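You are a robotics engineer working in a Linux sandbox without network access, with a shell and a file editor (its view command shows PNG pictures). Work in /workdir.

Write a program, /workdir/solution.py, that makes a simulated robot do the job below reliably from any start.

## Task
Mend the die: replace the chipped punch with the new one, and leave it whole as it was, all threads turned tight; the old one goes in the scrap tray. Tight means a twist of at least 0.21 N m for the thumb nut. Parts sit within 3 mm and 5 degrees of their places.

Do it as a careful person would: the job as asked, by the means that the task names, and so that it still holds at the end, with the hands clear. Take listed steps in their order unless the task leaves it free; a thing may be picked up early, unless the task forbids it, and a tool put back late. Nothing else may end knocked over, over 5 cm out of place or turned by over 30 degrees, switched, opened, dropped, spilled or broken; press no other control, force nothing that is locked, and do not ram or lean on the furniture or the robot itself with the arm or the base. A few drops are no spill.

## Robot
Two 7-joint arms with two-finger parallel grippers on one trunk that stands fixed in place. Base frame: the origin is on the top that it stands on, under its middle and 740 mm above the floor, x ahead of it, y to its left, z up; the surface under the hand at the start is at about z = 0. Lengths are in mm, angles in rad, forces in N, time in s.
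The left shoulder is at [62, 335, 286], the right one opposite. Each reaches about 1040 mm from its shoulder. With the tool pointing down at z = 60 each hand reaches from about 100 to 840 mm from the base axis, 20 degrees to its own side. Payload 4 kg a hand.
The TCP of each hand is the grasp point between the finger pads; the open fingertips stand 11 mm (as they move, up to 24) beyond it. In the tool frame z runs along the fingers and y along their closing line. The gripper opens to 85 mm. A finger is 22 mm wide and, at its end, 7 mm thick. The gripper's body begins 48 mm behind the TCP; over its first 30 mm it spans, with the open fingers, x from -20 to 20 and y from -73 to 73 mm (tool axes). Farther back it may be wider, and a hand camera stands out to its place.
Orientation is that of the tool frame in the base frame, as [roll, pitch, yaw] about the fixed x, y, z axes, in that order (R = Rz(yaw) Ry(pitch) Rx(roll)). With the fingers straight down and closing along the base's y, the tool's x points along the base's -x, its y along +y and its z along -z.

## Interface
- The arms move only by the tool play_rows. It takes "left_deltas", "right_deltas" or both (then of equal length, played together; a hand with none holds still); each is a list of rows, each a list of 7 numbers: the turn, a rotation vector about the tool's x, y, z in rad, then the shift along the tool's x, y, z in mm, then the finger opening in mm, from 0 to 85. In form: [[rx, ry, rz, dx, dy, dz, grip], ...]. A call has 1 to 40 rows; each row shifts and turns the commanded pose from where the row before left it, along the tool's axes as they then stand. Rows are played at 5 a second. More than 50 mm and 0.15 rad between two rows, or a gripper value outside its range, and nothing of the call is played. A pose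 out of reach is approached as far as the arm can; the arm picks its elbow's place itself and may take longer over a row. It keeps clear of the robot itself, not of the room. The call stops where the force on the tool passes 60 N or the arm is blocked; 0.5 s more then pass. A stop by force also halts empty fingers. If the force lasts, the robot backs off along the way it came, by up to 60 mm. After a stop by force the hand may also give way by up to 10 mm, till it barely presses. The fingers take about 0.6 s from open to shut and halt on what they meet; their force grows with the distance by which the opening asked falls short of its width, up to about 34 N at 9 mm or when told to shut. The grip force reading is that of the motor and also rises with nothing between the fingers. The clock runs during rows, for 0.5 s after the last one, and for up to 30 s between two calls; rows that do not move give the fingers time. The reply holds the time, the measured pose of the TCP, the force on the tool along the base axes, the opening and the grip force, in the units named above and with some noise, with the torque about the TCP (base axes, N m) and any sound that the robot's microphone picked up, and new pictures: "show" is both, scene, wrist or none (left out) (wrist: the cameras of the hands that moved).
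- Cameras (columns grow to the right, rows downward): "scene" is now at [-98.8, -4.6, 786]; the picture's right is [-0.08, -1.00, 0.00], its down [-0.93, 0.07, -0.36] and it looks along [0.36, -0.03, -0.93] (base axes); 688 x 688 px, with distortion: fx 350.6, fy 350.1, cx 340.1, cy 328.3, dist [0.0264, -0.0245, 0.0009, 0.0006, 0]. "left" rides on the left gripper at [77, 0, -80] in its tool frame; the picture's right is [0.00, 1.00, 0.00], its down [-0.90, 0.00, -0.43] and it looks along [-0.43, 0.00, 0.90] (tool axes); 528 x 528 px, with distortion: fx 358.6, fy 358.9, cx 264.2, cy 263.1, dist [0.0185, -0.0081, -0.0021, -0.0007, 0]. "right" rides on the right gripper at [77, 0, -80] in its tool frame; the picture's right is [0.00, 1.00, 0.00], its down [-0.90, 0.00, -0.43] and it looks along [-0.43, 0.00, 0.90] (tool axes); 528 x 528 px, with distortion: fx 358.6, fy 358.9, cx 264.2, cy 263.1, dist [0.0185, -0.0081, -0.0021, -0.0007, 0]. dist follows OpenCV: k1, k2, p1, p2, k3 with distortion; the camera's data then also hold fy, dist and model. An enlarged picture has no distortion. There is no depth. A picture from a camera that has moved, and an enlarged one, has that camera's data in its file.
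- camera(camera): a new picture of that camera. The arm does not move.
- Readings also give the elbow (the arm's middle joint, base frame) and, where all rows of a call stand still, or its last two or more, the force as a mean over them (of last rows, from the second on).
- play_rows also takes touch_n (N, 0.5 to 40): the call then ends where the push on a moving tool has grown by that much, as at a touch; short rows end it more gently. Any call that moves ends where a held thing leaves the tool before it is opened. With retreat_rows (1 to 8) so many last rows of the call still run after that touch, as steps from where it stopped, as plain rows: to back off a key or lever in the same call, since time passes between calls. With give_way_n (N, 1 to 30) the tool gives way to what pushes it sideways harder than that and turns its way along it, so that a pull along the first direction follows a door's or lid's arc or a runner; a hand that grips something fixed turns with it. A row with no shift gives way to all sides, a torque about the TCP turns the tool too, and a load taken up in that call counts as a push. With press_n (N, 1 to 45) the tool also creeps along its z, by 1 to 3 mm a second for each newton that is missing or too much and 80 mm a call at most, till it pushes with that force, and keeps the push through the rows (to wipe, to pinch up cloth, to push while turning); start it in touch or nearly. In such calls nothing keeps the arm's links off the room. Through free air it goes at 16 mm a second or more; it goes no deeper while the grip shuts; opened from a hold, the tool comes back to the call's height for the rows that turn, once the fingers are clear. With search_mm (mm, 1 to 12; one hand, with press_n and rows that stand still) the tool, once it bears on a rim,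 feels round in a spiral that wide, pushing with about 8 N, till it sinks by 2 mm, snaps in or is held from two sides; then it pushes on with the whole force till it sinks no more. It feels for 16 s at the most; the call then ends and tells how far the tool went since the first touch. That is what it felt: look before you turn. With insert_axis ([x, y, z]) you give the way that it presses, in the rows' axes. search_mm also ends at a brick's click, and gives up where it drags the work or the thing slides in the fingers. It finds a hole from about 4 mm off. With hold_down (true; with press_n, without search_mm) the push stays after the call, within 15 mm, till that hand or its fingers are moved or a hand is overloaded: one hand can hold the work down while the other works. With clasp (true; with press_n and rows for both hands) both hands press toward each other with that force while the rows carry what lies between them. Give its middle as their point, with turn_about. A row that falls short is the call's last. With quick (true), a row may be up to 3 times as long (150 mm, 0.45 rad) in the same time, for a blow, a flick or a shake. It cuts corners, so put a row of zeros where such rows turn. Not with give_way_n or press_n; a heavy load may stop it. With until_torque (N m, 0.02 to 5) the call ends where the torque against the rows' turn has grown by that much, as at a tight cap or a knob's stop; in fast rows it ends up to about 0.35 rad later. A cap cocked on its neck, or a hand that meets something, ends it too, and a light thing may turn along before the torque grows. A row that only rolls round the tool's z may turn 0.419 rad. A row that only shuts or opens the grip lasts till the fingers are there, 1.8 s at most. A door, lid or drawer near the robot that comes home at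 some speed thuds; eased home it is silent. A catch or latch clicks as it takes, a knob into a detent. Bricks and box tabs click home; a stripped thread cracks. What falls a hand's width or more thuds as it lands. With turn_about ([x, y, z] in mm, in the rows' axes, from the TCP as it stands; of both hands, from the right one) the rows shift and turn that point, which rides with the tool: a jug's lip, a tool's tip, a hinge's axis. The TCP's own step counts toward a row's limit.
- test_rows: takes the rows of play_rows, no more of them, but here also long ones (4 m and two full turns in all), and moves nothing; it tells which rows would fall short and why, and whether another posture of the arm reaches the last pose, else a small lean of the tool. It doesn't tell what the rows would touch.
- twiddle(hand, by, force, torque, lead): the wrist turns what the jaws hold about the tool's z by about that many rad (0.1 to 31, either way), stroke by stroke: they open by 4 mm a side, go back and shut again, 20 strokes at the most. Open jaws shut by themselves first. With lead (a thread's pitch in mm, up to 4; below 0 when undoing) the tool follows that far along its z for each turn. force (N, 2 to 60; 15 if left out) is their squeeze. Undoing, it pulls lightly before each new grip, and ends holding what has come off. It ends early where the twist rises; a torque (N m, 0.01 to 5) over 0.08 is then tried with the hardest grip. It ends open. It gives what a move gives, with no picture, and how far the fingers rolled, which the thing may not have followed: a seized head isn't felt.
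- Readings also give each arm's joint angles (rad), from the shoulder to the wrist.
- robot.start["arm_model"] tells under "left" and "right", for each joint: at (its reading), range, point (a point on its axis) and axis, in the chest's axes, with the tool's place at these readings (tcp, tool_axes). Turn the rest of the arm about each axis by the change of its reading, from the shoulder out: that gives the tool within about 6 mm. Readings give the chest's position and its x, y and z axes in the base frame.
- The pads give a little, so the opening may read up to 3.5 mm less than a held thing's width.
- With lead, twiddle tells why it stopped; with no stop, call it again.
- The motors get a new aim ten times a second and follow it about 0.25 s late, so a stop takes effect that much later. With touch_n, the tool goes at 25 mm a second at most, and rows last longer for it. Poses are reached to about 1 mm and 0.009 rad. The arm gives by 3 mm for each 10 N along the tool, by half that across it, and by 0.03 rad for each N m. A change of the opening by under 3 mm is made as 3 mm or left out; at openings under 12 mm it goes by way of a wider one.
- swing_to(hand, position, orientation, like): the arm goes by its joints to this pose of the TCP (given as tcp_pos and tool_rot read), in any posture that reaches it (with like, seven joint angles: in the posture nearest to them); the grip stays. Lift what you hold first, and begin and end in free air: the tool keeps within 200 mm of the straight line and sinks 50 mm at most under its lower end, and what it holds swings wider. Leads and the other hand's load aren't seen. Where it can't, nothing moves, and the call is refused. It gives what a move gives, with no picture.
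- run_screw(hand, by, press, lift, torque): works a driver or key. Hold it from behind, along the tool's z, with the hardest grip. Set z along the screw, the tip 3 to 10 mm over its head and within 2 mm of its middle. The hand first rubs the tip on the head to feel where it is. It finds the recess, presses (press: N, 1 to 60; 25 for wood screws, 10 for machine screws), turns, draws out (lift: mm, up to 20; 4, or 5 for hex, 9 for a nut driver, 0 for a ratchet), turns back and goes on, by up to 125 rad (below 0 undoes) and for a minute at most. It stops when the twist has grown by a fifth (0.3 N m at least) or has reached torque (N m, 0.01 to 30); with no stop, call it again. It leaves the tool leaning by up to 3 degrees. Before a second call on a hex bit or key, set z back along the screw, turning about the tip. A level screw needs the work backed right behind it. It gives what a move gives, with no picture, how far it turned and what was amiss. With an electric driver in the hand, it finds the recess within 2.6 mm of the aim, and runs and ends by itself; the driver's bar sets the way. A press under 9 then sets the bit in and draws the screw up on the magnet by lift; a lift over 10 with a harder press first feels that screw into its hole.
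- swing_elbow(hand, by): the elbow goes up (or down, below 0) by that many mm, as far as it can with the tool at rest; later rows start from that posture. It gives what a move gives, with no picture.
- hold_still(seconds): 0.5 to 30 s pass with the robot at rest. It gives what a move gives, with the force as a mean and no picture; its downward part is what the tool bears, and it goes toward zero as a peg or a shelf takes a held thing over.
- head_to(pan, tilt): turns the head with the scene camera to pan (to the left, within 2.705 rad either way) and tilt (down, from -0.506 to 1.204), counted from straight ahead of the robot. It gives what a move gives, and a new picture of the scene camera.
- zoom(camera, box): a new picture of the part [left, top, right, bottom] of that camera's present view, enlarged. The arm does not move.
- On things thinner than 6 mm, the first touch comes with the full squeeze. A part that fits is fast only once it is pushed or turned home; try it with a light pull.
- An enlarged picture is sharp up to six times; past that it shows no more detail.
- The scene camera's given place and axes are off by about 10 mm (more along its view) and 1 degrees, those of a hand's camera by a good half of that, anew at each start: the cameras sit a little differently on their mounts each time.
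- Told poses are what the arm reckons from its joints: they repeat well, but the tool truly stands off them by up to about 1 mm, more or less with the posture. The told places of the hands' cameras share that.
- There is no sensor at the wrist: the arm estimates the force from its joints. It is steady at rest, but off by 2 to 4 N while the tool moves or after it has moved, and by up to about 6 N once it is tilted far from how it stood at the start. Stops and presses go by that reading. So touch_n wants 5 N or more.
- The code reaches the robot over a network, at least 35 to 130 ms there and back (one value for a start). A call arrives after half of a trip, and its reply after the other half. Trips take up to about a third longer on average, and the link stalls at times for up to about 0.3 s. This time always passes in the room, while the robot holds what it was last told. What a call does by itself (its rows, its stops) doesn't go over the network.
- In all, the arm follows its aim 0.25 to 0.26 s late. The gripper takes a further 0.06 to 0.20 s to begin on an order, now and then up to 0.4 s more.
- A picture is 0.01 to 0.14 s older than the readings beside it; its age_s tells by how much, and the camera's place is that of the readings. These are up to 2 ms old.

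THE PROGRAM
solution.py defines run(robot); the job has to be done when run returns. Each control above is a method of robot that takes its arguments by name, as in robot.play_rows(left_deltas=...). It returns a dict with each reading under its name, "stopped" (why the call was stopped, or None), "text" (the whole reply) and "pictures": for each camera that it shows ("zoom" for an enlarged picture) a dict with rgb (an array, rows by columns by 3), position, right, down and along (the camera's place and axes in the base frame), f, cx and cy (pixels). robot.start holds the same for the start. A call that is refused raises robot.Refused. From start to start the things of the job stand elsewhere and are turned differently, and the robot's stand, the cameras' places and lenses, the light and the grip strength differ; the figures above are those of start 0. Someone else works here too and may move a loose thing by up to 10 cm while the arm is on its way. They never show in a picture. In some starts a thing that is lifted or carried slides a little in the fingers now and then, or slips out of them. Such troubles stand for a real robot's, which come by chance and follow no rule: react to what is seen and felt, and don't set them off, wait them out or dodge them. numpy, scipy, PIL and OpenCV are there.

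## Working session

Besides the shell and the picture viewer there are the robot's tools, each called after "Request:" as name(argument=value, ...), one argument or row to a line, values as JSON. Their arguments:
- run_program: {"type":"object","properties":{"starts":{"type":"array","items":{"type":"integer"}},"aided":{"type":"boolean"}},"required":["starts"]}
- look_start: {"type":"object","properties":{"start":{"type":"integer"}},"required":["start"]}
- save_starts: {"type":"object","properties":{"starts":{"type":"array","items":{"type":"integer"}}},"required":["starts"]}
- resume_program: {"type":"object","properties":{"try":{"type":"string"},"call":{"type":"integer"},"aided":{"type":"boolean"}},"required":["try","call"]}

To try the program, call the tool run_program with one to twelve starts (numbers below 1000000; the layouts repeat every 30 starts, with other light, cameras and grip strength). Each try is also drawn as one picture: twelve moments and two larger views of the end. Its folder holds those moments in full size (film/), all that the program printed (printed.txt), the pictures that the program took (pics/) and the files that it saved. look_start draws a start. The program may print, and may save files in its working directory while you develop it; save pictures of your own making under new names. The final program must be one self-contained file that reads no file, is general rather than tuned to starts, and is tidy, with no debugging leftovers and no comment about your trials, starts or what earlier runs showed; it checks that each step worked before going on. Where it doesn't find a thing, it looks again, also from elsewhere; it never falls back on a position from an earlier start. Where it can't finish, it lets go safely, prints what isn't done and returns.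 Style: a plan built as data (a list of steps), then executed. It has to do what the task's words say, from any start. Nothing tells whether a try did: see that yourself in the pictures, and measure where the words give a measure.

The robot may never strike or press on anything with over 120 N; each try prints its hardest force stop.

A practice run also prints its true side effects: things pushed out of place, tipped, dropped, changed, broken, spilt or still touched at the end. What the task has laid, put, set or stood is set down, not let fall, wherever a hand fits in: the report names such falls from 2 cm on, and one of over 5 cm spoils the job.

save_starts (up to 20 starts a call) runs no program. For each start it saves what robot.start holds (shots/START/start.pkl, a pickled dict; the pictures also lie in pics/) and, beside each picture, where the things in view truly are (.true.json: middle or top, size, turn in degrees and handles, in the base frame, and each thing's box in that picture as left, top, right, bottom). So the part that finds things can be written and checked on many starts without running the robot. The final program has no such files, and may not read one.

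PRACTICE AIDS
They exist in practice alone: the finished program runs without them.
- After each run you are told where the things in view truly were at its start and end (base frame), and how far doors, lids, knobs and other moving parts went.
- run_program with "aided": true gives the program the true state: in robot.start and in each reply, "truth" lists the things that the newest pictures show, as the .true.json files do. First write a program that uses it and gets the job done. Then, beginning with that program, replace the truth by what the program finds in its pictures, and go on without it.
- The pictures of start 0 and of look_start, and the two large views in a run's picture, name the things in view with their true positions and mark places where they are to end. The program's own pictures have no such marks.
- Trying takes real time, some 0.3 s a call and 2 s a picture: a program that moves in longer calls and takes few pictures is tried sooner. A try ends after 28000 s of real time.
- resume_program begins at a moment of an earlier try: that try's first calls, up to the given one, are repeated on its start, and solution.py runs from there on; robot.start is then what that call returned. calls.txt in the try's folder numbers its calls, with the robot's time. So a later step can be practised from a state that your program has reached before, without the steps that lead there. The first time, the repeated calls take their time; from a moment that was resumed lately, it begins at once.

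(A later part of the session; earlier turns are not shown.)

```bash
cd /workdir; cat dev/mock.py; cat dev/vlib.py
```

```text
exec(open('/workdir/dev/vlib.py').read())
import copy
LAY=pickle.load(open('/workdir/dev/layouts.pkl','rb'))
PAINT={'die':[((60,70,105),(35,45,80)),((40,50,60),(30,40,50)),((150,150,150),(70,90,80))]+[((110,110,110),(60,65,60))]*2+[((120,120,120),(90,100,90))]*2+[((175,175,175),(90,95,90))]*2,
 'backing plate':[((15,90,170),(10,60,110))],'shank plate':[((25,25,35),(15,45,40)),((150,150,150),(70,80,70))],
 'first nut':[((170,130,10),(70,80,10))],'second nut':[((170,130,10),(70,80,10))],
 'new punch':[((190,140,10),(70,80,10))]*3,'chipped punch':[((190,15,15),(130,8,8))]+[((30,30,30),(25,25,25))]*2,
 'scrap tray':[None,((160,8,18),(120,8,14))]+[((190,12,22),(130,8,14))]*4,'rack':[((230,225,210),(140,140,130)),((170,170,170),(100,100,100))],
 'leaflet':[((190,185,175),(120,120,110)),None]}
class Refused(Exception): pass
class Mock:
    Refused=Refused
    def __init__(s,seed,trouble=0,verbose=False):
        s.rng=r=np.random.default_rng(seed); st=start_of(seed); T=truth_of(seed); L=LAY[seed%30]; s.t=0; s.log=[]; s.calls=Counter(); s.trouble=trouble; s.verbose=verbose
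        s.chain={h:Chain(st['arm_model'][h],st['chest position']) for h in('left','right')}
        s.q={h:np.array(st[h+'_joint angles']) for h in s.chain}; s.cmd={h:s.chain[h].forward(s.q[h])[0] for h in s.chain}; s.told=dict(s.cmd)
        s.gap={h:85. for h in s.chain}; s.held={h:None for h in s.chain}; s.tq={h:0 for h in s.chain}; s.terr={h:r.normal(0,.4,3) for h in s.chain}
        s.pic={c:{k:v for k,v in p.items() if k not in('dist','fy')} for c,p in st['pictures'].items()}
        s.mount={h:inv(pose(st[h+'_tcp_pos'],Rotation.from_euler('xyz',st[h+'_tool_rot']).as_matrix()))@camera_pose(s.pic[h]) for h in s.chain}
        s.cerr={c:pose(r.normal(0,1,3)*np.array([5,5,9])*k,turn(r.normal(0,.01,3)*k)) for c,k in(('scene',1),('left',.55),('right',.55))}
        a=1.2; s.scene=pose((-98,0,786),np.column_stack([[0,-1,0],[-np.sin(a),0,-np.cos(a)],[np.cos(a),0,-np.sin(a)]]))
        s.b=b=Bench([c.points[0]*(1,1,0) for c in s.chain.values()])
        def at(n): t=T[n]; return flat(*t.get('centre',t.get('top'))[:2],np.radians(t['yaw']))
        b.die.pose=at('die base'); b.tray.pose=at('scrap tray'); off=pose((b.die.pose-L['die'])[:3,3])
        b.new_punch.pose=at('punch') if 'punch' in T else flat(200,-400)
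        if T.get('punch',{}).get('tilt',0)>10: b.new_punch.pose=flat(-14,156,np.radians(160))@pose((-22,0,0))@PUNCH_LYING
        b.rack.pose=off@L['rack']; b.leaflet.pose=off@L['leaflet']; b.top=Thing('mat',(Solid(*L['top'][:2],-400,400),),off@L['top'][2])
        b.walls=[Thing('wall',(Solid(600,3000,-500,2000,x=310),),off@w) for w in L['walls']]
        for t in b.things: t.found=True
        for t in b.fixtures: t.doubt=0
        s.h={n:0. for n in b.nuts}; s.wound={n:.3 for n in b.nuts}; s.moved=False; s.slipat=r.integers(150,900) if trouble&2 else -1; s.carry=0
        s.start=dict(st); s.start.update(s.reply())
    def note(s,m):
        if not s.log or s.log[-1][1][:30]!=m[:30]:
            s.log.append((round(s.t),m))
            if s.verbose: print('   MOCK %.0f %s'%(s.t,m))
    def true(s,h,T=None): return pose(s.terr[h])@(s.told[h] if T is None else T)
    def reply(s,stopped=None,text=''):
        r=dict(t=s.t,stopped=stopped,text=text,pictures={})
        for h in s.chain:
            T=s.told[h]; r[h+'_tcp_pos']=T[:3,3].round(1); r[h+'_tool_rot']=Rotation.from_matrix(T[:3,:3]).as_euler('xyz').round(3)
            r[h+'_finger_gap']=s.gap[h]; r[h+'_joint angles']=s.q[h].round(3); r[h+'_ft_torque']=[0,0,s.tq[h]+s.rng.normal(0,.01)]; r[h+'_contact_force']=[0,0,0]; r[h+'_grip_force']=0
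        if 'pictures' in getattr(s,'_keep',{}): pass
        return r if s.t else {k:v for k,v in r.items() if k!='pictures'}
    def ik(s,h,q,T,n=3):
        c=s.chain[h]
        for _ in range(n): q=np.clip(c.toward(q,T)[0],*c.limits.T)
        return q,c.toward(q,T)[1]
    def hits(s,h,q,T):
        b=s.b; hand=hand_balls(s.gap[h]); p=s.held[h]
        links=s.chain[h].balls(q,np.zeros((0,4)))[3:]; B=np.vstack([links,balls_at(s.true(h,T),hand)])
        out=[('bench',(B[:,2]-B[:,3]).min())]+[(t.name,(t.distance(B[:,:3])-B[:,3]).min()) for t in b.things+b.fixtures+b.walls if t is not p]
        o='left' if h=='right' else 'right'; O=s.chain[o].balls(s.q[o],hand_balls(s.gap[o]))
        out.append(('other arm',(norm(B[:,None,:3]-O[:,:3],axis=-1)-B[:,3:]-O[:,3]).min()))
        return min(out,key=lambda e:e[1])
    def floor(s,p,P):
        b=s.b; D=inv(b.die.pose)@P
        if abs(D[0,3])<80 and abs(D[1,3])<48 and P[2,2]>.9:
            pts=np.array([[-52,0,0],[52,0,0.]]) if p.body.width else np.zeros((1,3))
            e=min(norm((placed(D,pts)-placed(p.seat@spun(k),pts))[:,:2],axis=-1).max() for k in(0,np.pi))
            if p.body.width: return p.seat[2,3] if e<1 or(e<3 and D[2,3]<92) else 93 if e<3 else 115
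            if p in b.nuts: return p.seat[2,3] if e<.9 or(e<3 and D[2,3]<114) else 115
            return 40 if e<2.5 or(e<4 and D[2,3]<68) else 70
        Y=inv(b.tray.pose)@P
        low=0 if P[2,2]>.9 else 2.5 if p.body.flanks else 14.7
        return low+(4 if abs(Y[0,3])<60 and abs(Y[1,3])<45 else 0)
    def threaded(s,p): return p in s.h and p.carrier is s.b.die
    def test_rows(s,**k):
        s.calls['test']+=1; s.t+=.1; (key,rows),=k.items(); h=key[:-7]; T=s.cmd[h]; q=s.q[h]; assert 0<len(rows)<=40
        for i,r in enumerate(rows):
            n=int(max(norm(r[:3])/.2,norm(r[3:6])/50))+1
            for j in range(1,n+1):
                q,e=s.ik(h,q,T@pose(np.array(r[3:6])*j/n,turn(np.array(r[:3])*j/n)),2)
                if e>.005: return s.reply(text='would fall short: row %d'%i)
            T=T@pose(r[3:6],turn(r[:3]))
        return s.reply(text='every row is in reach')
    def release(s,h,slip=False):
        p=s.held[h]; s.held[h]=None; s.tq[h]=0; b=s.b
        if s.threaded(p): return
        P=p.pose.copy(); z=s.floor(p,P); fall=P[2,3]-z
        if fall>12 and not slip: s.note('FALL %s %.0f'%(p.name,fall))
        yaw=heading(P)-np.pi/2
        if P[2,2]>.997 and not(slip and p.body.flanks) or not p.body.flanks or z>20: P=flat(*P[:2,3],yaw,z)
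        else:
            s.note('lies %s'%p.name); P=flat(*P[:2,3],bearing(P[:3,2]) if not slip else s.rng.uniform(0,6),4*(z>3))@PUNCH_LYING
        p.carrier=None; p.local=P
        if z>20:
            p.hand_over(b.die)
            if abs(z-p.seat[2,3])<.1: p.local=pose(p.seat[:3,3]+np.r_[s.rng.normal(0,.3,2),0]*(p not in s.h),spun(np.pi*(abs(wrapped(heading(p.local)-np.pi/2))>1.5 and p.body.width>0))[:3,:3])
            else: s.note('MISPLACED %s'%p.name)
            if p in s.h: s.h[p]=THREAD; s.wound[p]=0
        elif z>3 and z<7: p.hand_over(b.tray)
    def fingers(s,h,g):
        p=s.held[h]
        if p and g>p.breadth: s.release(h)
        elif p: return
        if g<s.gap[h]:
            for p in s.b.things[4:]:
                c=placed(inv(s.true(h)),p.centre[None])[0]
                if abs(c[0])<14 and abs(c[1])<(s.gap[h]-p.breadth)/2+.5 and 2<c[2]<fingertip(p.breadth)+2 and g<p.breadth:
                    s.held[h]=p; s.gap[h]=p.breadth
                    if abs(c[1])>1.5 or abs(c[0])>2 and p.carrier is s.b.die and s.told[h][2,2]<-.99: s.note('OFFGRIP %s %s'%(p.name,c))
                    if not s.threaded(p):
                        me=s; 
                        class C: known=True; pose=property(lambda _:me.true(h))
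                        p.hand_over(C()); p.local=pose((0,-c[1],0))@p.local
                    return
        s.gap[h]=g
    def play_rows(s,touch_n=None,until_torque=None,**k):
        s.calls['play']+=1; (key,rows),=k.items(); h=key[:-7]; b=s.b; stopped=None; s.t+=.6
        if not 0<len(rows)<=40: raise Refused('rows')
        for r in rows:
            if norm(r[3:6])>50 or norm(r[:3])>(.419 if norm(r[:2])==0 and norm(r[3:6])==0 else .15 if norm(r[:2])>0 else .21): raise AssertionError('long row %s'%r)
        for r in rows:
            r=np.array(r,float); s.t+=max(.2,norm(r[3:6])/25*bool(touch_n))
            if abs(r[6]-s.gap[h])>1 and not(s.held[h] and r[6]<s.gap[h]): s.t+=.6; s.fingers(h,r[6])
            if not r[:6].any(): continue
            n=int(norm(r[3:6])/.7)+1 if touch_n else 1; T0=s.cmd[h]
            for j in range(1,n+1):
                T=T0@pose(r[3:6]*j/n,turn(r[:3]*j/n)); p=s.held[h]
                q,e=s.ik(h,s.q[h],T,2 if n>1 else 3)
                if e>.005: s.note('SHORT %s %.3f'%(h,e)); stopped='blocked'; break
                if p and s.threaded(p):
                    if s.h[p]>=THREAD-1e-6 and abs(r[2])<1e-2 and T[2,3]>s.told[h][2,3]+.2:
                        me=s
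                        class C: known=True; pose=property(lambda _:me.true(h))
                        p.hand_over(C())
                    elif touch_n and T[2,3]>s.told[h][2,3]: stopped='touch'; break
                    else:
                        a=r[2]/n
                        if s.h[p]<=0 and(a>0 or s.wound[p]>0): s.wound[p]=np.clip(s.wound[p]+1.6*a,0,.3+.1*(s.b.die.pose[0,3]%2)); s.tq[h]=s.wound[p]*(a>0)
                        else: s.h[p]=np.clip(s.h[p]-a*LEAD,0,THREAD)
                        p.local=pose((*p.seat[:2,3],98+s.h[p]))
                        if until_torque and s.tq[h]>.1: stopped='torque'
                elif p:
                    P=s.true(h,T)@p.local; z=s.floor(p,P)
                    if P[2,3]<z-.3 and P[2,3]<p.pose[2,3]-1e-3:
                        if not touch_n: s.note('RAM %s %.0f %.0f'%(p.name,P[2,3],z))
                        elif z>p.seat[2,3]+1 and z>20: s.note('blocked %s'%p.name)
                        stopped='touch'; break
                    if z<20:
                        B=balls_at(P,p.balls())
                        for t in b.things+b.fixtures+b.walls:
                            if t is not p and (t.distance(B[:,:3])-B[:,3]).min()<-3: s.note('LOADHIT %s %s'%(p.name,t.name))
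                    if p.pose[2,3]>125 and not touch_n:
                        s.carry+=1
                        if s.carry*8==s.slipat//8*8 and z<20: s.note('slip out %s'%p.name); s.release(h,True); s.gap[h]=0; stopped='the held thing left'
                        elif s.trouble&2 and s.rng.random()<.03: s.note('slide %s'%p.name); c=pose(placed(inv(s.true(h)),p.centre[None])[0]); p.local=nudge(c,np.array([s.rng.normal(0,1.5),0,abs(s.rng.normal(0,1.5)),0,s.rng.normal(0,.04),0]))@p.local
                if j==n or touch_n:
                    name,d=s.hits(h,q,T)
                    if d<-.3 and touch_n and d<s.hits(h,s.q[h],s.told[h])[1]: s.note('touch %s'%name); stopped='touch'; break
                    if d<-1: s.note('HIT %s %s %.0f'%(h,name,d))
                s.q[h],s.told[h],s.cmd[h]=q,T,T
                if stopped: break
            if stopped: s.cmd[h]=s.told[h]; break
            if s.trouble&1 and not s.moved:
                t=[b.new_punch,b.tray,b.die][int(s.b.top.pose[0,3])%3]
                if norm((s.told[h][:3,3]-t.centre)[:2])<150 and 180<s.told[h][2,3]<300:
                    s.moved=True; P=t.pose
                    for _ in range(200):
                        t.pose=flat(*s.rng.uniform(-70,70,2))@P@spun(s.rng.normal(0,.2))
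                        pts=placed(t.pose,grid(*(np.linspace(-.5,.5,5)*k for k in(t.body.length,t.breadth)),[10]))
                        if b.top.distance(pts).max()<-5 and min(o.distance(pts).min() for o in b.besides(*b.group(t),b.old_punch))>25: break
                    else: t.pose=P
                    s.note('moved %s %s'%(t.name,(t.pose-P)[:2,3]))
        return s.reply(stopped)
    def swing_elbow(s,hand,by):
        s.calls['elbow']+=1; s.t+=3; q=s.q[hand]
        for _ in range(60):
            q=q.copy(); q[2]-=np.clip(q[2],-.08,.08); q,e=s.ik(hand,q,s.cmd[hand],2)
            if e>.003: break
            s.q[hand]=q
            name,d=s.hits(hand,q,s.told[hand])
            if d<-1: s.note('HIT elbow %s %s %.0f'%(hand,name,d))
        return s.reply()
    def head_to(s,pan,tilt):
        s.t+=2; r=s.reply(); r['pictures']={'scene':s.picture('scene',None)}; return r
    def zoom(s,camera,box):
        s.calls['zoom']+=1; s.t+=.15; r=s.reply(); r['pictures']={'zoom':s.picture(camera,box)}; return r
    def picture(s,c,box):
        p=s.pic[c]; N=len(p['rgb']); told=s.scene if c=='scene' else s.told[c]@s.mount[c]
        C=(told if c=='scene' else s.true(c)@s.mount[c])@s.cerr[c]
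        out=dict(position=told[:3,3],right=told[:3,0],down=told[:3,1],along=told[:3,2],f=p['f'],cx=p['cx'],cy=p['cy'],rgb=p['rgb'])
        if box is None: return out
        assert 0<=box[0]<box[2]<=N and 0<=box[1]<box[3]<=N,box
        k=N/(box[2]-box[0]); f=p['f']*k; cx=(p['cx']+.5-box[0])*k-.5; cy=(p['cy']+.5-box[1])*k-.5
        u,v=np.meshgrid((np.arange(N,dtype=np.float32)-cx)/f,(np.arange(N,dtype=np.float32)-cy)/f)
        D=(np.dstack([u,v,np.ones_like(u)])@C[:3,:3].T).astype(np.float32); E=C[:3,3]; b=s.b
        Z=np.where(D[...,2]<-1e-3,-E[2]/np.minimum(D[...,2],-1e-3),1e5).astype(np.float32)
        F=inv(b.top.pose); d=D@F[:2,:3].T.astype(np.float32); e=placed(F,E[None])[0]
        d=np.maximum(np.abs(e[0]+Z*d[...,0])-b.top.body.length/2,np.abs(e[1]+Z*d[...,1])-b.top.body.width/2)
        im=np.array([(25,130,95),(200,200,195),(10,50,12)],np.uint8)[(d>0)*1+(d>20)]
        for w in b.walls:
            n=w.pose[:3,0]; t=((w.pose[:3,3]-E)@n+10)/np.maximum(D@n.astype(np.float32),1e-6); m=t<Z; Z[m]=t[m]; im[m]=(170,168,160)
        Ci=inv(C)
        def window(P):
            L=placed(Ci,P)
            if L[:,2].max()<5: return None
            if L[:,2].min()<5: return slice(0,N),slice(0,N)
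            px=L[:,:2]/L[:,2:]*f+[cx,cy]; lo=np.clip(px.min(0)-1,0,N).astype(int); hi=np.clip(px.max(0)+2,0,N).astype(int)
            return None if (hi<=lo).any() else(slice(lo[1],hi[1]),slice(lo[0],hi[0]))
        for t in b.things+b.fixtures:
            P=t.pose; Pi=inv(P)
            for i,so in enumerate(t.solids):
                col=PAINT[t.name][i] if t.name in PAINT else((60,60,75),(50,50,65)) if t.name!='column' else((170,170,170),(150,150,150))
                if col is None: continue
                half=np.array([so.length,so.width or so.length,so.top-so.bottom])/2; mid=np.array([so.x,so.y,(so.top+so.bottom)/2])
                W=window(placed(P,mid+grid(*[[-1,1]]*3)*half))
                if W is None: continue
                o=(placed(Pi,E[None])[0]-mid).astype(np.float32); dd=D[W]@Pi[:3,:3].T.astype(np.float32)+1e-9; dx,dy,dz=dd[...,0],dd[...,1],dd[...,2]
                za,zb=(-half[2]-o[2])/dz,(half[2]-o[2])/dz; z0,z1=np.minimum(za,zb),np.maximum(za,zb)
                if so.width:
                    xa,xb,ya,yb=(-half[0]-o[0])/dx,(half[0]-o[0])/dx,(-half[1]-o[1])/dy,(half[1]-o[1])/dy
                    t0=np.maximum(np.minimum(xa,xb),np.minimum(ya,yb)); t1=np.minimum(np.maximum(xa,xb),np.maximum(ya,yb))
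                else:
                    A=dx*dx+dy*dy; B=(o[0]*dx+o[1]*dy)/A; Q=B*B-(o[0]**2+o[1]**2-half[0]**2)/A; R=np.sqrt(np.maximum(Q,0)); t0,t1=-B-R,np.where(Q>0,-B+R,-1e9)
                tt=np.maximum(t0,z0); m=(tt<np.minimum(t1,z1))&(tt>1)&(tt<Z[W]); x,y=o[0]+tt*dx,o[1]+tt*dy
                top=m&(z0>=t0)&(dz<0)&((np.abs(x)<half[0]-so.bevel)&(np.abs(y)<half[1]-so.bevel) if so.width else np.hypot(x,y)<half[0]-so.bevel)
                Z[W][m]=tt[m]; im[W][m]=col[1]; im[W][top]=col[0]
                for hx,hd in so.holes: im[W][top&(np.hypot(x-hx,y)<hd/2)]=(60,60,55) if t.name=='shank plate' else(25,25,20)
        for h in s.chain:
            for x in np.vstack([s.chain[h].balls(s.q[h],np.zeros((0,4)))*[1,1,1,.85],balls_at(s.true(h),hand_balls(s.gap[h]))*[1,1,1,.95]]):
                L=placed(Ci,x[None,:3])[0]
                if L[2]>x[3]+5:
                    W=window(x[:3]+grid(*[[-1,1]]*3)*x[3]*.8) if L[2]>1.5*x[3]+6 else None
                    if W is None: continue
                    dd=D[W]; A=(dd*dd).sum(-1); B=dd@(x[:3]-E).astype(np.float32)/A; Q=B*B-(L@L-x[3]**2)/A; tt=B-np.sqrt(np.maximum(Q,0)); m=(Q>0)&(tt<Z[W]); Z[W][m]=tt[m]; im[W][m]=(12,12,12) if x[3]<35 else(180,180,180)
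        out.update(f=f,cx=cx,cy=cy,rgb=im); s.last=im; return out
    def verdict(s):
        b=s.b; bad=[p.name for p in b.plates+[b.new_punch] if p.carrier is not b.die or norm((p.local-p.seat)[:3,3])>2 or(p.body.width and p.local[0,0]<0)]
        bad+=[n.name for n in b.nuts if n.carrier is not b.die or s.h[n]>0 or s.wound[n]<.21]+['old']*(b.old_punch.carrier is not b.tray)
        return bad
if __name__=='__main__':
    import io,contextlib,traceback
    verbose='-v' in sys.argv; tr=int(next((a[2:] for a in sys.argv if a.startswith('-t')),0))
    for seed in [int(a) for a in sys.argv[1:] if a[0]!='-']:
        m=Mock(seed,tr,verbose); t0=time.time(); buf=io.StringIO()
        try:
            with contextlib.redirect_stdout(sys.stdout if verbose else buf): run(m)
        except Exception: print(traceback.format_exc()[-1500:])
        mis=[l.strip() for l in buf.getvalue().splitlines() if l.startswith('  ')]
        print(seed,'BAD' if m.verdict() else 'ok',m.verdict()[:2],'t %.0f real %.0f'%(m.t,time.time()-t0),dict(m.calls),m.log[:8],mis[:5],flush=True)
        if verbose: sheet([m.last],1)
import sys,pickle,time,json,glob,linecache,numpy as np,cv2
src=''.join(open(f).read() for f in sorted(glob.glob('/workdir/src/[a-z]_*.py')))
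open('/tmp/cat_src.py','w').write(src)
exec(compile(src,'/tmp/cat_src.py','exec'))
np.set_printoptions(precision=2,suppress=True,linewidth=200)
def undist(p):
    if 'dist' not in p: return p
    K=np.array([[p['f'],0,p['cx']],[0,p['fy'],p['cy']],[0,0,1]]); K2=K.copy(); K2[1,1]=p['f']
    q={k:v for k,v in p.items() if k not in('dist','fy')}; q['rgb']=cv2.undistort(p['rgb'],K,np.array(p['dist']),None,K2); return q
def start_of(s): return pickle.load(open(f'/workdir/shots/{s%30}/start.pkl','rb'))
def truth_of(s):
    T={}
    for c in('scene','left','right'):
        for t in json.load(open(f'/workdir/shots/{s%30}/pics/000_{c}.true.json'))['things']: T.setdefault(t['name'],t)
    return T
def draw(v,things,others=(),k=1,mask=True):
    im=np.ascontiguousarray(cv2.resize(v.rgb,None,fx=k,fy=k,interpolation=cv2.INTER_CUBIC).clip(0,255).astype(np.uint8))
    if mask:
        c=cv2.resize(v.clear.astype(np.uint8),None,fx=k,fy=k,interpolation=cv2.INTER_NEAREST)
        im[cv2.morphologyEx(c,cv2.MORPH_GRADIENT,np.ones((2,2)))>0]=(0,255,255)
    things=list(things)
    if things:
      m=Marks.of(things,v.eye).seen_in(v,things+list(others))
      if len(m):
        miss,cl=m.offsets(v,1.5); sl=max(.6,v.pixel_size(m.points.mean(0)))
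        for p,e,c in zip(v.project(m.points),miss,cl):
            cv2.circle(im,tuple(np.int32(((p+.5)*k-.5)*16)),16,(255,0,255) if abs(e)<sl and c>.2 else (255,255,255),-1,cv2.LINE_AA,4)
    return im
def sheet(ims,cols,f='/workdir/m.png'):
    while len(ims)%cols: ims=ims+[0*ims[0]]
    cv2.imwrite(f,np.vstack([np.hstack(ims[i:i+cols]) for i in range(0,len(ims),cols)])[...,::-1])
def flat(x,y,yaw=0,z=0): return pose((x,y,z),turn(yaw*UP))
def show(T): return '%7.2f %7.2f %6.2f yaw %7.2f tilt %.2f'%(*T[:3,3],np.degrees(heading(T)-np.pi/2),np.degrees(np.arccos(min(1,T[2,2]))))
```

```bash
cd /workdir; cat solution.py; cat runs/011_start0/printed.txt | cut -c1-260; ls runs/011_start0 runs/011_start0/film; cat runs/011_start0/calls.txt | cut -c1-200
```

```text
"""Mend a die: swap its chipped punch for the new one and put it together again.

The things of the job are modelled as stacks of simple solids.  The same models are matched to
the pictures, tell what hides what, and are the obstacles round which the arms' paths are planned.
Lengths are in mm, angles in rad, and poses are 4 x 4 matrices in the base frame.
"""
import itertools
from collections import Counter
from dataclasses import dataclass

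import cv2
import numpy as np
from numpy.linalg import inv, norm
from scipy.spatial.transform import Rotation


class Mishap(Exception):
    """Something did not go as planned; the step may be tried again."""


class NoWay(Mishap):
    """An arm cannot get where it should; it has not moved."""


# --------------------------------------------------------------------------------------- poses

EAST, NORTH, UP = np.eye(3)
DOWNWARD = np.column_stack([NORTH, EAST, -UP])      # a tool that points down, at heading 0
HEADINGS = np.arange(24) * np.pi / 12


def turn(vector):
    """The rotation matrices of rotation vectors."""
    vector = np.array(vector, float)
    return Rotation.from_rotvec(vector.reshape(-1, 3)).as_matrix().reshape(vector.shape + (3,))


def turn_of(axes):
    """The rotation vectors of rotation matrices."""
    return Rotation.from_matrix(np.array(axes).reshape(-1, 3, 3)).as_rotvec().reshape(axes.shape[:-1])


def pose(position=(0, 0, 0), axes=np.eye(3)):
    position = np.asarray(position, float)
    result = np.zeros(np.broadcast_shapes(position.shape[:-1], axes.shape[:-2]) + (4, 4))
    result[..., :3, :3], result[..., :3, 3], result[..., 3, 3] = axes, position, 1
    return result


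def spun(angle, axis=UP):
    return pose(axes=turn(np.multiply.outer(angle, axis)))


def pointing(headings, lean=0.):
    """The axes of a tool that points down but for a lean about its closing line."""
    return turn(np.multiply.outer(headings, UP)) @ DOWNWARD @ turn(np.multiply.outer(lean, NORTH))


def raised(frame, height):
    return pose(np.multiply.outer(height, UP)) @ frame


def placed(frame, points):
    """Points given in a frame, as seen from outside it."""
    return points @ np.swapaxes(frame[..., :3, :3], -1, -2) + frame[..., None, :3, 3]


def nudge(frame, change):
    """The motion that shifts and turns by the six numbers of change, in the axes of frame."""
    return frame @ pose(change[..., :3], turn(change[..., 3:])) @ inv(frame)


def unit(vectors):
    return vectors / np.maximum(norm(vectors, axis=-1, keepdims=True), 1e-9)


def bearing(vectors):
    return np.arctan2(vectors[..., 1], vectors[..., 0])


def heading(frame):
    """The bearing of a frame's y axis: a tool's closing line, or the way across a plate."""
    return bearing(frame[..., :3, 1])


def wrapped(angle, period=2 * np.pi):
    return (angle + period / 2) % period - period / 2


def grid(*axes):
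    return np.stack(np.meshgrid(*axes, indexing='ij'), -1).reshape(-1, len(axes))


def ranked(options, costs):
    """The options whose cost is finite, the cheapest first."""
    return options[np.argsort(costs, kind='stable')[:np.isfinite(costs).sum()]]


# -------------------------------------------------------------------------------------- things

@dataclass(frozen=True)
class Solid:
    """An upright box, or a cylinder where it has no width, in the frame of its thing."""
    length: float
    width: float
    bottom: float
    top: float
    colour: str = ''        # of its top face; a solid without one is not looked for
    x: float = 0
    y: float = 0
    bevel: float = 0        # by this much the top face is smaller all round
    holes: tuple = ()       # (x, diameter) of each hole in the top face
    flanks: bool = False    # the outline of a cylinder's side is looked for as well

    @property
    def thick(self):
        """Whether it is more than an outline."""
        return self.top - self.bottom > 1

    def distance(self, points):
        x, y = np.abs(points[..., 0] - self.x), np.abs(points[..., 1] - self.y)
        z = np.maximum(self.bottom - points[..., 2], points[..., 2] - self.top)
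        if self.width:
            beyond = np.stack([x - self.length / 2, y - self.width / 2, z])
        else:
            beyond = np.stack([np.hypot(x, y) - self.length / 2, z])
        return norm(np.maximum(beyond, 0), axis=0) + np.minimum(beyond.max(0), 0)

    def crosses(self, points, eye):
        """Whether the solid stands between each point and the eye."""
        start = points - [self.x, self.y, (self.top + self.bottom) / 2]
        way = eye - points + 1e-9
        half = np.array([self.length, self.width or self.length, self.top - self.bottom]) / 2
        ends = np.stack([(-half - start) / way, (half - start) / way])
        enter, leave = np.maximum(ends.min(0).max(-1), 0), np.minimum(ends.max(0).min(-1), 1)
        if self.width:
            return enter < leave
        nearest = -(start * way)[:, :2].sum(-1) / (way * way)[:, :2].sum(-1)
        passing = start + np.clip(nearest, enter, leave)[:, None] * way
        return (enter < leave) & (norm(passing[:, :2], axis=-1) < half[0])

    def contours(self, eye):
        """Its edges, each as points, their tangents, a point on the inner side and a colour."""
        centre = np.array([self.x, self.y, self.top])
        a, b = self.length / 2 - self.bevel, self.width / 2 - self.bevel
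        if self.width:
            for along, across, reach, offset in ((EAST, NORTH, a, b), (NORTH, EAST, b, a)) if eye[2] > self.top else ():
                steps = np.linspace(5 - reach, reach - 5, int(np.clip(reach / 2.5, 4, 32)))[:, None]
                for side in (-offset, offset):
                    yield centre + steps * along + side * across, along, centre, self.colour
        else:
            radial = circle(a)
            yield centre + a * radial, np.cross(UP, radial), centre - UP, self.colour
        for x, diameter in self.holes:
            radial, middle = circle(diameter / 2), centre + x * EAST
            yield middle + diameter / 2 * radial, np.cross(UP, radial), middle + diameter * radial, self.colour
        if self.flanks:
            axis = centre - np.arange(2, self.top - self.bottom - 1, 1.5)[:, None] * UP
            side = unit(np.cross(UP, eye - centre)) * self.length / 2
            for sign in (-1, 1):
                yield axis + sign * side, UP, axis, 'other'
            radial, foot = circle(self.length / 2), centre + (self.bottom - self.top) * UP
            yield foot + self.length / 2 * radial, np.cross(UP, radial), foot + 3 * UP, 'other'


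def circle(radius):
    angles = np.linspace(0, 2 * np.pi, int(np.clip(4 * radius, 20, 48)), endpoint=False)
    return np.column_stack([np.cos(angles), np.sin(angles), 0 * angles])


def rod(diameter, bottom, top, colour='', **details):
    return Solid(diameter, 0, bottom, top, colour, **details)


POST_X, PITCH, THREAD = 52, 1.25, 7.5       # the posts' places; their thread's pitch and length
NUT_HOME = 98                               # the height of a nut's foot when it is screwed down
POST_HOLES = ((-POST_X, 14.5), (POST_X, 14.5))
DIE = (Solid(160, 96, 0, 20, 'dark', bevel=.4), Solid(126, 40, 20, 60),
       Solid(136, 44, 60, 70, 'steel', holes=((0, 11.2),)),
       *(rod(14, 70, 84, 'steel', x=x, bevel=.9) for x in (-22, 22)),
       *(rod(13, 70, 93, x=x) for x in (-POST_X, POST_X)),
       *(rod(8, 93, 115, 'steel', x=x, bevel=.9) for x in (-POST_X, POST_X)))
BACKING_PLATE = (Solid(136, 44, 0, 18, 'blue', holes=POST_HOLES),)
SHANK_PLATE = (Solid(136, 44, 0, 10, 'dark', holes=POST_HOLES), rod(18, 10, 36.7, 'steel', bevel=.4))
NUT = (rod(30, 0, 15, 'gold', bevel=.8, holes=((0, 8.7),)),)
NEW_PUNCH = (rod(14, 30, 44, 'gold', bevel=.9, flanks=True), rod(9, 6, 30, flanks=True), rod(5, 0, 6, flanks=True))
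OLD_PUNCH = (rod(14, 30, 44, 'red', flanks=True), rod(9, 6, 30, flanks=True), rod(5, 0, 6))
TRAY_FLOOR = 4
TRAY = (Solid(130, 100, 25.9, 26, 'red'), Solid(130, 100, 0, TRAY_FLOOR),
        *(Solid(130, 5, 0, 26, y=y) for y in (-47.5, 47.5)), *(Solid(5, 100, 0, 26, x=x) for x in (-62.5, 62.5)))
RACK = (Solid(70, 34, 0, 44, 'white', holes=((-18.5, 10), (18.5, 10))), Solid(104, 16, 0, 3))
LEAFLET = (Solid(420, 297, -4, 0, 'other'), Solid(420, 230, -50, 0, y=-33))
MAST = (rod(94, 0, 46), rod(50, 46, 88), Solid(177, 46, 86, 118, x=-6.5), rod(72, 86, 118, x=-68))
POLE, POLE_FOOT = (rod(38, 0, 720),), pose((5, 0, 102), turn(-.248 * NORTH))
COLUMN = (rod(96, 0, 230), rod(136, 230, 345))

UPRIGHT = np.eye(4)
LEAFLET_STANDING = pose((0, 0, 132.5), turn(1.1 * EAST))
PUNCH_LYING = pose((0, 0, 2.5), turn(1.44 * NORTH))
NUT_ON_RIM = pose((0, 0, 14.7), turn(np.pi / 2 * NORTH))


class Thing:
    """Solids with a pose.  A thing may ride on a carrier: the die, the tray or an arm."""

    def __init__(self, name, solids, where=None, postures=(UPRIGHT,), doubt=0):
        self.name, self.solids, self.body = name, solids, solids[0]
        self.postures = postures        # the ways in which it can rest on a level top
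        self.doubt = doubt              # how far it may be from where it is thought to be
        self.carrier, self.found = None, where is not None
        self.local = where if self.found else postures[0]
        self.extent = max(norm([abs(s.x) + s.length / 2, abs(s.y) + (s.width or s.length) / 2,
                                max(s.top, -s.bottom)]) for s in solids)

    @property
    def known(self):
        return self.found and (self.carrier is None or self.carrier.known)

    @property
    def pose(self):
        return self.local if self.carrier is None else self.carrier.pose @ self.local

    @pose.setter
    def pose(self, where):
        self.local = where if self.carrier is None else inv(self.carrier.pose) @ where

    @property
    def centre(self):
        """The middle of its first solid, by which it is gripped."""
        return placed(self.pose, np.array([[0, 0, (self.body.top + self.body.bottom) / 2]]))[0]

    @property
    def upright(self):
        return self.pose[2, 2] > .7

    @property
    def breadth(self):
        return self.body.width or self.body.length

    @property
    def round(self):
        """Whether it is the same however it is turned about the vertical."""
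        return self.upright and not self.body.width

    def hand_over(self, carrier):
        where, self.carrier = self.pose, carrier
        self.pose = where

    def lose(self):
        self.hand_over(None)
        self.found = False

    def distance(self, points, within=100):
        local = placed(inv(self.pose), points)
        near = (local ** 2).sum(-1) < (self.extent + within) ** 2
        result, local = np.full(near.shape, float(within)), local[near]
        result[near] = np.min([solid.distance(local) for solid in self.solids if solid.thick], axis=0)
        return result

    def hides(self, points, eye):
        back = inv(self.pose)
        points, eye = placed(back, points), placed(back, eye[None])[0]
        return np.any([solid.crosses(points, eye) for solid in self.solids if solid.thick], axis=0)


class Part(Thing):
    """A thing that the hands move.

    Its seat is where it comes to rest when it is put on the die, in the die's frame, and its entry
    is how far above that it is still clear of the die.
    """

    def __init__(self, name, solids, seat, entry, postures=(UPRIGHT,)):
        super().__init__(name, solids, postures=postures)
        self.seat, self.entry = pose(seat), entry
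        self.opening = self.breadth + 13

    def grasps(self, lean, headings=HEADINGS):
        """The poses of a tool that grips it with this lean, with the fingertips just above its foot."""
        if self.body.width:
            headings = heading(self.pose) + np.array([0, np.pi])
        elif not self.upright:
            headings = bearing(self.pose[:3, 2]) + np.array([-np.pi / 2, np.pi / 2])
        height = self.body.top - self.body.bottom if self.upright else 14
        depth, sine = height / 2 - (2.1 if self.body.width else 1.6), np.sin(lean)
        depth = min(depth, (depth - (11 - 10 * abs(sine)) * abs(sine)) / np.cos(lean))
        return pose(self.centre, pointing(headings, lean)) @ pose((10 * sine, 0, depth - fingertip(self.breadth)))

    def grasp_like(self, tool, lean=0.):
        """Its grasp with this lean whose heading is nearest to that of the tool."""
        grasps = self.grasps(lean, heading(tool)[None])
        return grasps[np.argmin(np.abs(wrapped(heading(grasps) - heading(tool))))]

    def turnings(self, where):
        """The poses that are as good as this one."""
        return where @ spun(HEADINGS[::2]) if where[2, 2] > .7 and not self.body.width else where[None]

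    def balls(self):
        """Balls in its own frame that roughly fill it."""
        if self.body.width:
            return np.array([(x, y, 9, 11) for x in np.linspace(-60, 60, 7) for y in (-13, 13)])
        if self.body.flanks:
            return np.array([(0, 0, z, 6) for z in (6, 17, 28, 38)])
        return np.column_stack([8 * circle(0)[::4] + 7.5 * UP, np.full(5, 7.5)])


def fingertip(gap):
    """How far the fingertips stand beyond the TCP at this opening."""
    return np.interp(gap, [0, 14, 30, 44, 60, 85], [24.3, 24.4, 23.8, 22.2, 19.3, 11])


# -------------------------------------------------------------------------------------- vision

ROOM = (-400, 800), (-800, 800)         # the ranges of x and y in which things are looked for
COLOURS = ('mat', 'other', 'gold', 'red', 'blue', 'dark', 'steel', 'white')


def colour_bits(rgb):
    """For each pixel, one bit for each of COLOURS that it may pass for."""
    hue, sat, val = cv2.split(cv2.cvtColor(rgb / 255, cv2.COLOR_RGB2HSV))
    green = (hue > 125) & (hue < 185) & (sat > .35) & (val > .08)
    bluish = (hue > 185) & (hue < 290)
    tests = dict(mat=green, other=~green,
                 gold=(hue > 25) & (hue < 65) & (sat > .34) & (val > .15),
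                 red=((hue > 335) | (hue < 18)) & (sat > .45) & (val > .12),
                 blue=(hue > 190) & (hue < 235) & (sat > .68) & (val > .12),
                 dark=((sat < .35) | bluish | (val < .08)) & (val < .62),
                 steel=sat < .35, white=(sat < .34) & (val > .45))
    return sum(tests[name].astype(np.uint8) << bit for bit, name in enumerate(COLOURS))


def camera_pose(picture):
    axes = np.column_stack([picture['right'], picture['down'], picture['along']])
    return pose(picture['position'], turn(turn_of(axes)))


class Camera:
    """One of the robot's cameras, with what is known of the error in its told place."""

    def __init__(self, name, picture, doubt, arm=None):
        self.name, self.doubt, self.arm = name, doubt, arm
        self.focus, self.middle = picture['f'], np.array([picture['cx'], picture['cy']])
        self.size = len(picture['rgb'])
        self.mount = inv(arm.pose) @ camera_pose(picture) if arm else camera_pose(picture)
        self.correction, self.calibrated = np.eye(4), False

    @property
    def pose(self):
< truncated lines 349-822 >
...oal, bulges):
    """Paths that rise, cross over and come down to the goal, with a halt at each corner."""
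    spin = wrapped(heading(goal) - heading(start))
    heights = sorted({max(height, min(start[2, 3], goal[2, 3])) for height in (0, 170, 210, 270, 340, 420)})
    for height, bulge, winding in itertools.product(heights, bulges, (0, -np.copysign(2 * np.pi, spin))):
        out, over = (raised(end, max(height - end[2, 3], 0)) for end in (start, goal))
        yield np.concatenate([line(start, out), [out], line(out, over, 30, winding, bulge), [over], line(over, goal)])


class Link:
    """The robot's controls, and its newest readings."""

    def __init__(self, robot):
        self.robot, self.readings = robot, dict(robot.start)

    def call(self, control, **arguments):
        try:
            reply = getattr(self.robot, control)(**arguments)
        except self.robot.Refused as refusal:
            raise Mishap(f'{control} was refused: {refusal}') from None
        self.readings.update(reply)
        return reply


class Arm:
    """One arm with its gripper and its camera."""
    known = True

    def __init__(self, link, name):
        self.link, self.name = link, name
        self.chain = Chain(link.readings['arm_model'][name], link.readings['chest position'])
        self.camera = Camera(name, link.readings['pictures'][name], 15, self)
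        self.grip = self.opening = 85.
        self.load, self.resting = None, False
        self.elbow_up = self.reading('joint angles')

    def reading(self, what):
        return np.array(self.link.readings[f'{self.name}_{what}'], float)

    @property
    def pose(self):
        return pose(self.reading('tcp_pos'), Rotation.from_euler('xyz', self.reading('tool_rot')).as_matrix())

    def carried(self):
        """The balls of the hand and of what it holds, in the tool's frame."""
        hand = hand_balls(self.reading('finger_gap'))
        return np.vstack([hand, balls_at(self.load.local, self.load.balls())]) if self.load else hand

    def balls(self):
        links = self.chain.balls(self.reading('joint angles'), np.zeros((0, 4)))
        return np.vstack([links, balls_at(self.pose, hand_balls(self.reading('finger_gap')))])

    def shape(self):
        """The arm as obstacles to the other one."""
        tool, points, _ = self.chain.forward(self.reading('joint angles'))
        things = [Thing('hand', (rod(220, -190, 30), rod(110, -360, -190)), tool, doubt=10)]
        for start, end in (points[[1, 3]], points[[3, 5]]):
            along = unit(end - start)
            side = unit(np.cross(along, EAST + .1 * NORTH))
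            frame = pose(start, np.column_stack([side, np.cross(along, side), along]))
            things.append(Thing('link', (rod(116, 30, norm(end - start) + 50),), frame, doubt=5))
        return things

    # Planning

    def rate(self, goals, carried, obstacles):
        """The cost of standing at each goal with the elbow up; it is infinite where that cannot be."""
        tool, points, axes = self.chain.forward(self.elbow_up)
        wrists = goals[:, :3, 3] - norm(points[5] - tool[:3, 3]) * goals[:, :3, 2] - points[1]
        swing = wrapped(bearing(wrists) - bearing(points[5] - points[1]))
        angles = np.tile(self.elbow_up, (len(goals), 1))
        angles[:, 0] += swing * np.sign(axes[0, 2])
        angles[:, 6] += (heading(goals) - heading(tool) - swing) * np.sign(axes[6, 2])
        for _ in range(12):
            angles, error = self.chain.toward(angles, goals)
        angles[:, 6] = wrapped(angles[:, 6])
        cost = self.chain.strain(angles, error) + 2 * np.abs(angles[:, 6])
        able = np.isfinite(cost)
        gaps = clearances(self.chain.balls(angles[able], carried), obstacles)
        cost[able] += np.where(gaps.min(-1) > 0, crowding(gaps), np.inf)
        return cost

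    def foresee(self, paths, carried, obstacles):
        """The cost of each row of each path, by following the paths as the arm would."""
        angles = np.tile(self.reading('joint angles'), (len(paths), 1))
        allowed = np.minimum(clearances(self.chain.balls(angles[0], carried), obstacles) - 1.5, 0)
        postures, errors = [angles], []
        for row in range(max(map(len, paths))):
            goals = np.array([path[min(row, len(path) - 1)] for path in paths])
            angles, error = self.chain.toward(self.chain.toward(angles, goals)[0], goals)
            postures.append(angles)
            errors.append(error / 3)
        postures, costs = np.stack(postures, 1), []
        for path, angles, error in zip(paths, postures, np.transpose(errors)):
            before, angles = angles[:len(path)], angles[1:len(path) + 1]
            cost = 1 + self.chain.strain(angles, error[:len(path)]) / 20
            count = np.argmax(np.append(np.isinf(cost), True))
            halves = np.stack([(before + angles) / 2, angles])[:, :count]
            gaps = clearances(self.chain.balls(halves, carried), obstacles).min(0)
            cost[:count] += np.where((gaps > allowed).all(-1), crowding(gaps) / 3, np.inf)
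            costs.append(cost)
        return costs

    def rows(self, path):
        """The rows that lead along the path; what rounding takes from one is made up in the next."""
        rows, reached = [], self.pose
        for goal in path:
            step = inv(reached) @ goal
            twist, shift = np.round(turn_of(step[:3, :3]), 3), np.round(step[:3, 3], 1)
            reached = reached @ pose(shift, turn(twist))
            rows.append([*twist.tolist(), *shift.tolist(), self.grip])
        return rows

    def accepts(self, path):
        """Whether the robot itself finds that it can follow the path."""
        chosen = np.unique(np.linspace(0, len(path) - 1, 40).round().astype(int))
        reply = self.link.call('test_rows', **{f'{self.name}_deltas': self.rows(path[chosen])})
        return 'fall short' not in reply['text']

    def free_roll(self, way, carried, obstacles):
        """How far the tool can roll about its axis from here, this way round (1 or -1)."""
        path = self.pose @ spun(way * np.arange(1, 66) / 10)
        count = np.argmax(np.append(np.isinf(self.foresee([path], carried, obstacles)[0]), True))
        while count > 0 and not self.accepts(path[:count]):
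            count = max(count - 3, 0)
        return count / 10

    # Moving

    def play(self, rows, **options):
        """Play any number of rows.  Returns why they were stopped, if they were."""
        self.resting = False
        for first in range(0, len(rows), 40):
            reply = self.link.call('play_rows', **{f'{self.name}_deltas': rows[first:first + 40]}, **options)
            if reply['stopped']:
                return reply['stopped']
        return None

    def still(self, count=1):
        return [[0, 0, 0, 0, 0, 0, self.grip]] * count

    def follow(self, path):
        stopped = self.play(self.rows(path) + self.still())
        if stopped:
            raise Mishap(f'the {self.name} arm was stopped: {stopped}')

    def move(self, goal, pace=20):
        self.follow(line(self.pose, goal, pace))

    def approach(self, goal):
        """Go straight to the goal, ready to stop at a touch."""
        if self.play(self.rows(line(self.pose, goal, 5)), touch_n=12):
            raise Mishap(f'the {self.name} hand met something')

    def align(self, goal):
        """Go to a goal nearby and trim until the arm reports itself there."""
        for _ in range(4):
            self.move(goal)
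            off = inv(self.pose) @ goal
            if norm(off[:2, 3]) < .45 and abs(off[2, 3]) < .7 and norm(turn_of(off[:3, :3])) < .008:
                return

    def feel(self, height, force, pace=2.):
        """Go straight up or down by this height, slowly, unless the tool meets that force first."""
        return self.play(self.rows(line(self.pose, raised(self.pose, height), pace)), touch_n=force)

    def travel(self, goals, obstacles, descent=0):
        """Go through free air to the first goal from which the hand can also descend; tell which it is."""
        for bulges, (number, goal) in itertools.product(((0,), (-90, 90, -180, 180, -280, 280)), enumerate(goals[:5])):
            paths = list(routes(self.pose, goal, bulges))
            costs = np.array([cost.sum() for cost in self.foresee(paths, self.carried(), obstacles)])
            for best in np.argsort(costs)[:min(3, np.isfinite(costs).sum())]:
                if self.accepts(np.concatenate([paths[best], [raised(goal, -descent)]])):
                    self.follow(paths[best])
                    return number
        raise NoWay(f'the {self.name} arm finds no way there')

    def lift_elbow(self):
        shoulder, elbow, wrist = self.chain.forward(self.reading('joint angles'))[1][[1, 3, 5]]
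        if abs((elbow - shoulder) @ unit(np.cross(UP, wrist - shoulder))) > 60:
            self.link.call('swing_elbow', hand=self.name, by=300)

    def open(self, gap):
        self.grip = self.opening = float(gap)
        self.play(self.still(1))

    def twist(self):
        """The torque on the tool about the vertical, once the arm is at rest."""
        self.play(self.still(3))
        return self.reading('ft_torque')[2]

    def shut(self, part):
        self.grip = 0.
        self.play(self.still(1))
        self.play(self.still(2))
        if not self.grips(part):
            raise Mishap(f'the fingers did not close on the {part.name}')

    def grips(self, part):
        return -5 < self.reading('finger_gap') - part.breadth < 3

    def roll(self, angle, rise=0., pace=.2, rest=1, **options):
        """Roll about the tool's axis while drawing back along it."""
        count = int(abs(angle) / pace) + 1
        marks = np.round(np.linspace(0, -rise, count + 1), 1)
        rows = [[0, 0, angle / count, 0, 0, float(step), self.grip] for step in np.diff(marks).round(1)]
        return self.play(rows + self.still(rest), **options)

import time
def run(robot):
    np.set_printoptions(precision=3,suppress=True,linewidth=200)
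    link=Link(robot); arm=Arm(link,'right'); arm.elbow_up=np.array([0,.4,0,1.6,0,1.1,0])
    def ik(goal):
        tool,points,axes=arm.chain.forward(arm.elbow_up); q=arm.elbow_up.copy()
        w=goal[:3,3]-310*goal[:3,2]-points[1]; sw=wrapped(bearing(w)-bearing(points[5]-points[1])); q[0]+=sw; q[6]+=(heading(goal)-heading(tool)-sw)*np.sign(axes[6,2])
        for _ in range(15): q,e=arm.chain.toward(q,goal)
        q[6]=wrapped(q[6]); return q
    def hop(goal):
        q=ik(goal); t0=time.time(); t=link.readings['t']
        try: r=link.call('swing_to',hand='right',position=goal[:3,3].round(1).tolist(),orientation=Rotation.from_matrix(goal[:3,:3]).as_euler('xyz').tolist(),like=q.tolist())
        except Mishap as e: print(e); return
        print('like',q,'got',arm.reading('joint angles'),'off',(inv(arm.pose)@goal)[:3,3],turn_of((inv(arm.pose)@goal)[:3,:3]),'dt %.1f real %.1f'%(r['t']-t,time.time()-t0),r['stopped'])
        return r
    r=hop(pose((60,-660,376),pointing(-np.pi))); print(r and r['text'][-300:])
    hop(pose((250,0,300),pointing(-.5)))
    hop(pose((450,-330,330),pointing(-1.5)))
    hop(pose((250,0,300),pointing(-.5)))
    hop(pose((250,0,300),pointing(2.)))
    hop(pose((250,-60,300),pointing(2.)))
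    hop(pose((200,-200,250),pointing(2.,.5)))
    hop(pose((200,-200,250),pointing(-1.,-.5)))
    t0=time.time(); r=robot.zoom(camera='right',box=[0,0,528,528]); print(time.time()-t0,list(r),{k:v for k,v in r['pictures']['zoom'].items() if k!='rgb'},r['pictures']['zoom']['rgb'].shape)
    t0=time.time(); r=robot.head_to(pan=0,tilt=1.2); print(time.time()-t0,{k:v for k,v in r['pictures']['scene'].items() if k!='rgb'})
    t0=time.time(); r=robot.zoom(camera='scene',box=[0,0,688,688]); print(time.time()-t0,{k:v for k,v in r['pictures']['zoom'].items() if k!='rgb'})
    t0=time.time(); r=robot.test_rows(right_deltas=[[0,0,0,0,0,60,85]]); print(time.time()-t0,list(r),r['text'])
like [-1.581  0.039 -0.007  1.598  0.     1.504  0.003] got [-1.449  0.035  0.138  1.602 -0.009  1.504  0.019] off [ 0.202 -0.4   -0.099] [-0.004  0.     0.004] dt 8.3 real 4.7 None
0.26, 0.33, 0.09]
right_finger_gap: 85.1
right_grip_force: 0.1
right_joint angles: [-1.449, 0.035, 0.138, 1.602, -0.009, 1.504, 0.019]
right_elbow: [57.0, -346.2, 706.0]
chest position: [-0.1, 0.0, 285.9]
chest axes: [[1.0, 0.0, 0.0], [0.0, 1.0, 0.0], [0.0, 0.0, 1.0]]
head pan, tilt: [-0.075, 1.201]
like [ 1.04   0.19  -0.005  1.669  0.001  1.282  0.025] got [ 0.993  0.195 -0.063  1.663  0.014  1.288  0.01 ] off [ 0.215 -0.232 -0.001] [-0.001  0.005 -0.003] dt 7.3 real 4.3 None
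like [-0.005  0.195 -0.002  1.565  0.     1.381  0.074] got [ 0.035  0.195  0.051  1.566 -0.012  1.384  0.086] off [ 0.013 -0.2   -0.1  ] [-0.002  0.002 -0.003] dt 3.4 real 2.7 None
like [ 1.04   0.19  -0.005  1.669  0.001  1.282  0.025] got [ 1.007  0.192 -0.045  1.667  0.009  1.286  0.017] off [0.368 0.256 0.299] [-0.002  0.002  0.   ] dt 3.4 real 1.9 None
like [ 1.041  0.19  -0.005  1.669  0.001  1.282  2.525] got [ 0.991  0.192 -0.066  1.669  0.014  1.279  2.51 ] off [ 0.041 -0.091 -0.4  ] [-0.     0.002 -0.002] dt 8.0 real 4.8 None
like [ 0.946  0.074 -0.008  1.807  0.001  1.26   2.617] got [ 0.909  0.072 -0.045  1.812  0.002  1.255  2.613] off [-0.035  0.316 -0.399] [ 0.004  0.003 -0.002] dt 1.2 real 1.1 None
like [ 0.574  0.183 -0.036  1.99  -0.081  1.462  2.989] got [ 0.56   0.185 -0.049  1.99  -0.08   1.463  2.991] off [-0.179 -0.034 -0.327] [ 0.001 -0.003  0.003] dt 1.9 real 1.1 None
like [ 0.647  0.189 -0.024  1.982 -0.044  1.468 -0.085] got [ 0.646  0.19  -0.023  1.979 -0.045  1.471 -0.084] off [-0.271 -0.016  0.719] [-0.002  0.001 -0.002] dt 9.6 real 4.9 None
1.439976692199707 ['stopped', 'text', '1.01 times; it has an f, cx and cy of its own', 'pictures'] {'position': array([ 289.5, -143.7,  283.6]), 'right': array([ 0.538, -0.843, -0.001]), 'down': array([-0.492, -0.315,  0.812]), 'along': array([-0.684, -0.436, 
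1.4864747524261475 {'position': array([-98.6,  -0.1, 786. ]), 'right': array([-0.003, -1.   ,  0.   ]), 'down': array([-0.932,  0.002, -0.362]), 'along': array([ 0.362, -0.001, -0.932]), 'f': 350.6, 'cx': 340.1, 'cy': 328.3, 'fy': 350.1, 'dist': array([ 0.026,
0.7981648445129395 {'position': array([-98.6,  -0.1, 786. ]), 'right': array([-0.003, -1.   ,  0.   ]), 'down': array([-0.932,  0.002, -0.362]), 'along': array([ 0.362, -0.001, -0.932]), 'f': 326.5, 'cx': 340.1, 'cy': 325.5, 'age_s': 0.034}
0.11885261535644531 ['stopped', 'text', 'every row is in reach', 'pictures'] every row is in reach
runs/011_start0:
calls.txt
film
film.png
pics
printed.txt
solution.py

runs/011_start0/film:
00_0s.png
01_8s.png
02_8s.png
03_16s.png
04_22s.png
05_22s.png
06_30s.png
07_30s.png
08_43s.png
09_45s.png
10_45s.png
11_45s.png
1 8.3 s swing_to
2 15.6 s swing_to
3 19.0 s swing_to
4 22.4 s swing_to
5 30.4 s swing_to
6 31.6 s swing_to
7 33.5 s swing_to
8 43.1 s swing_to
9 43.3 s zoom
10 44.6 s head_to
11 44.7 s zoom
12 44.9 s test_rows
```

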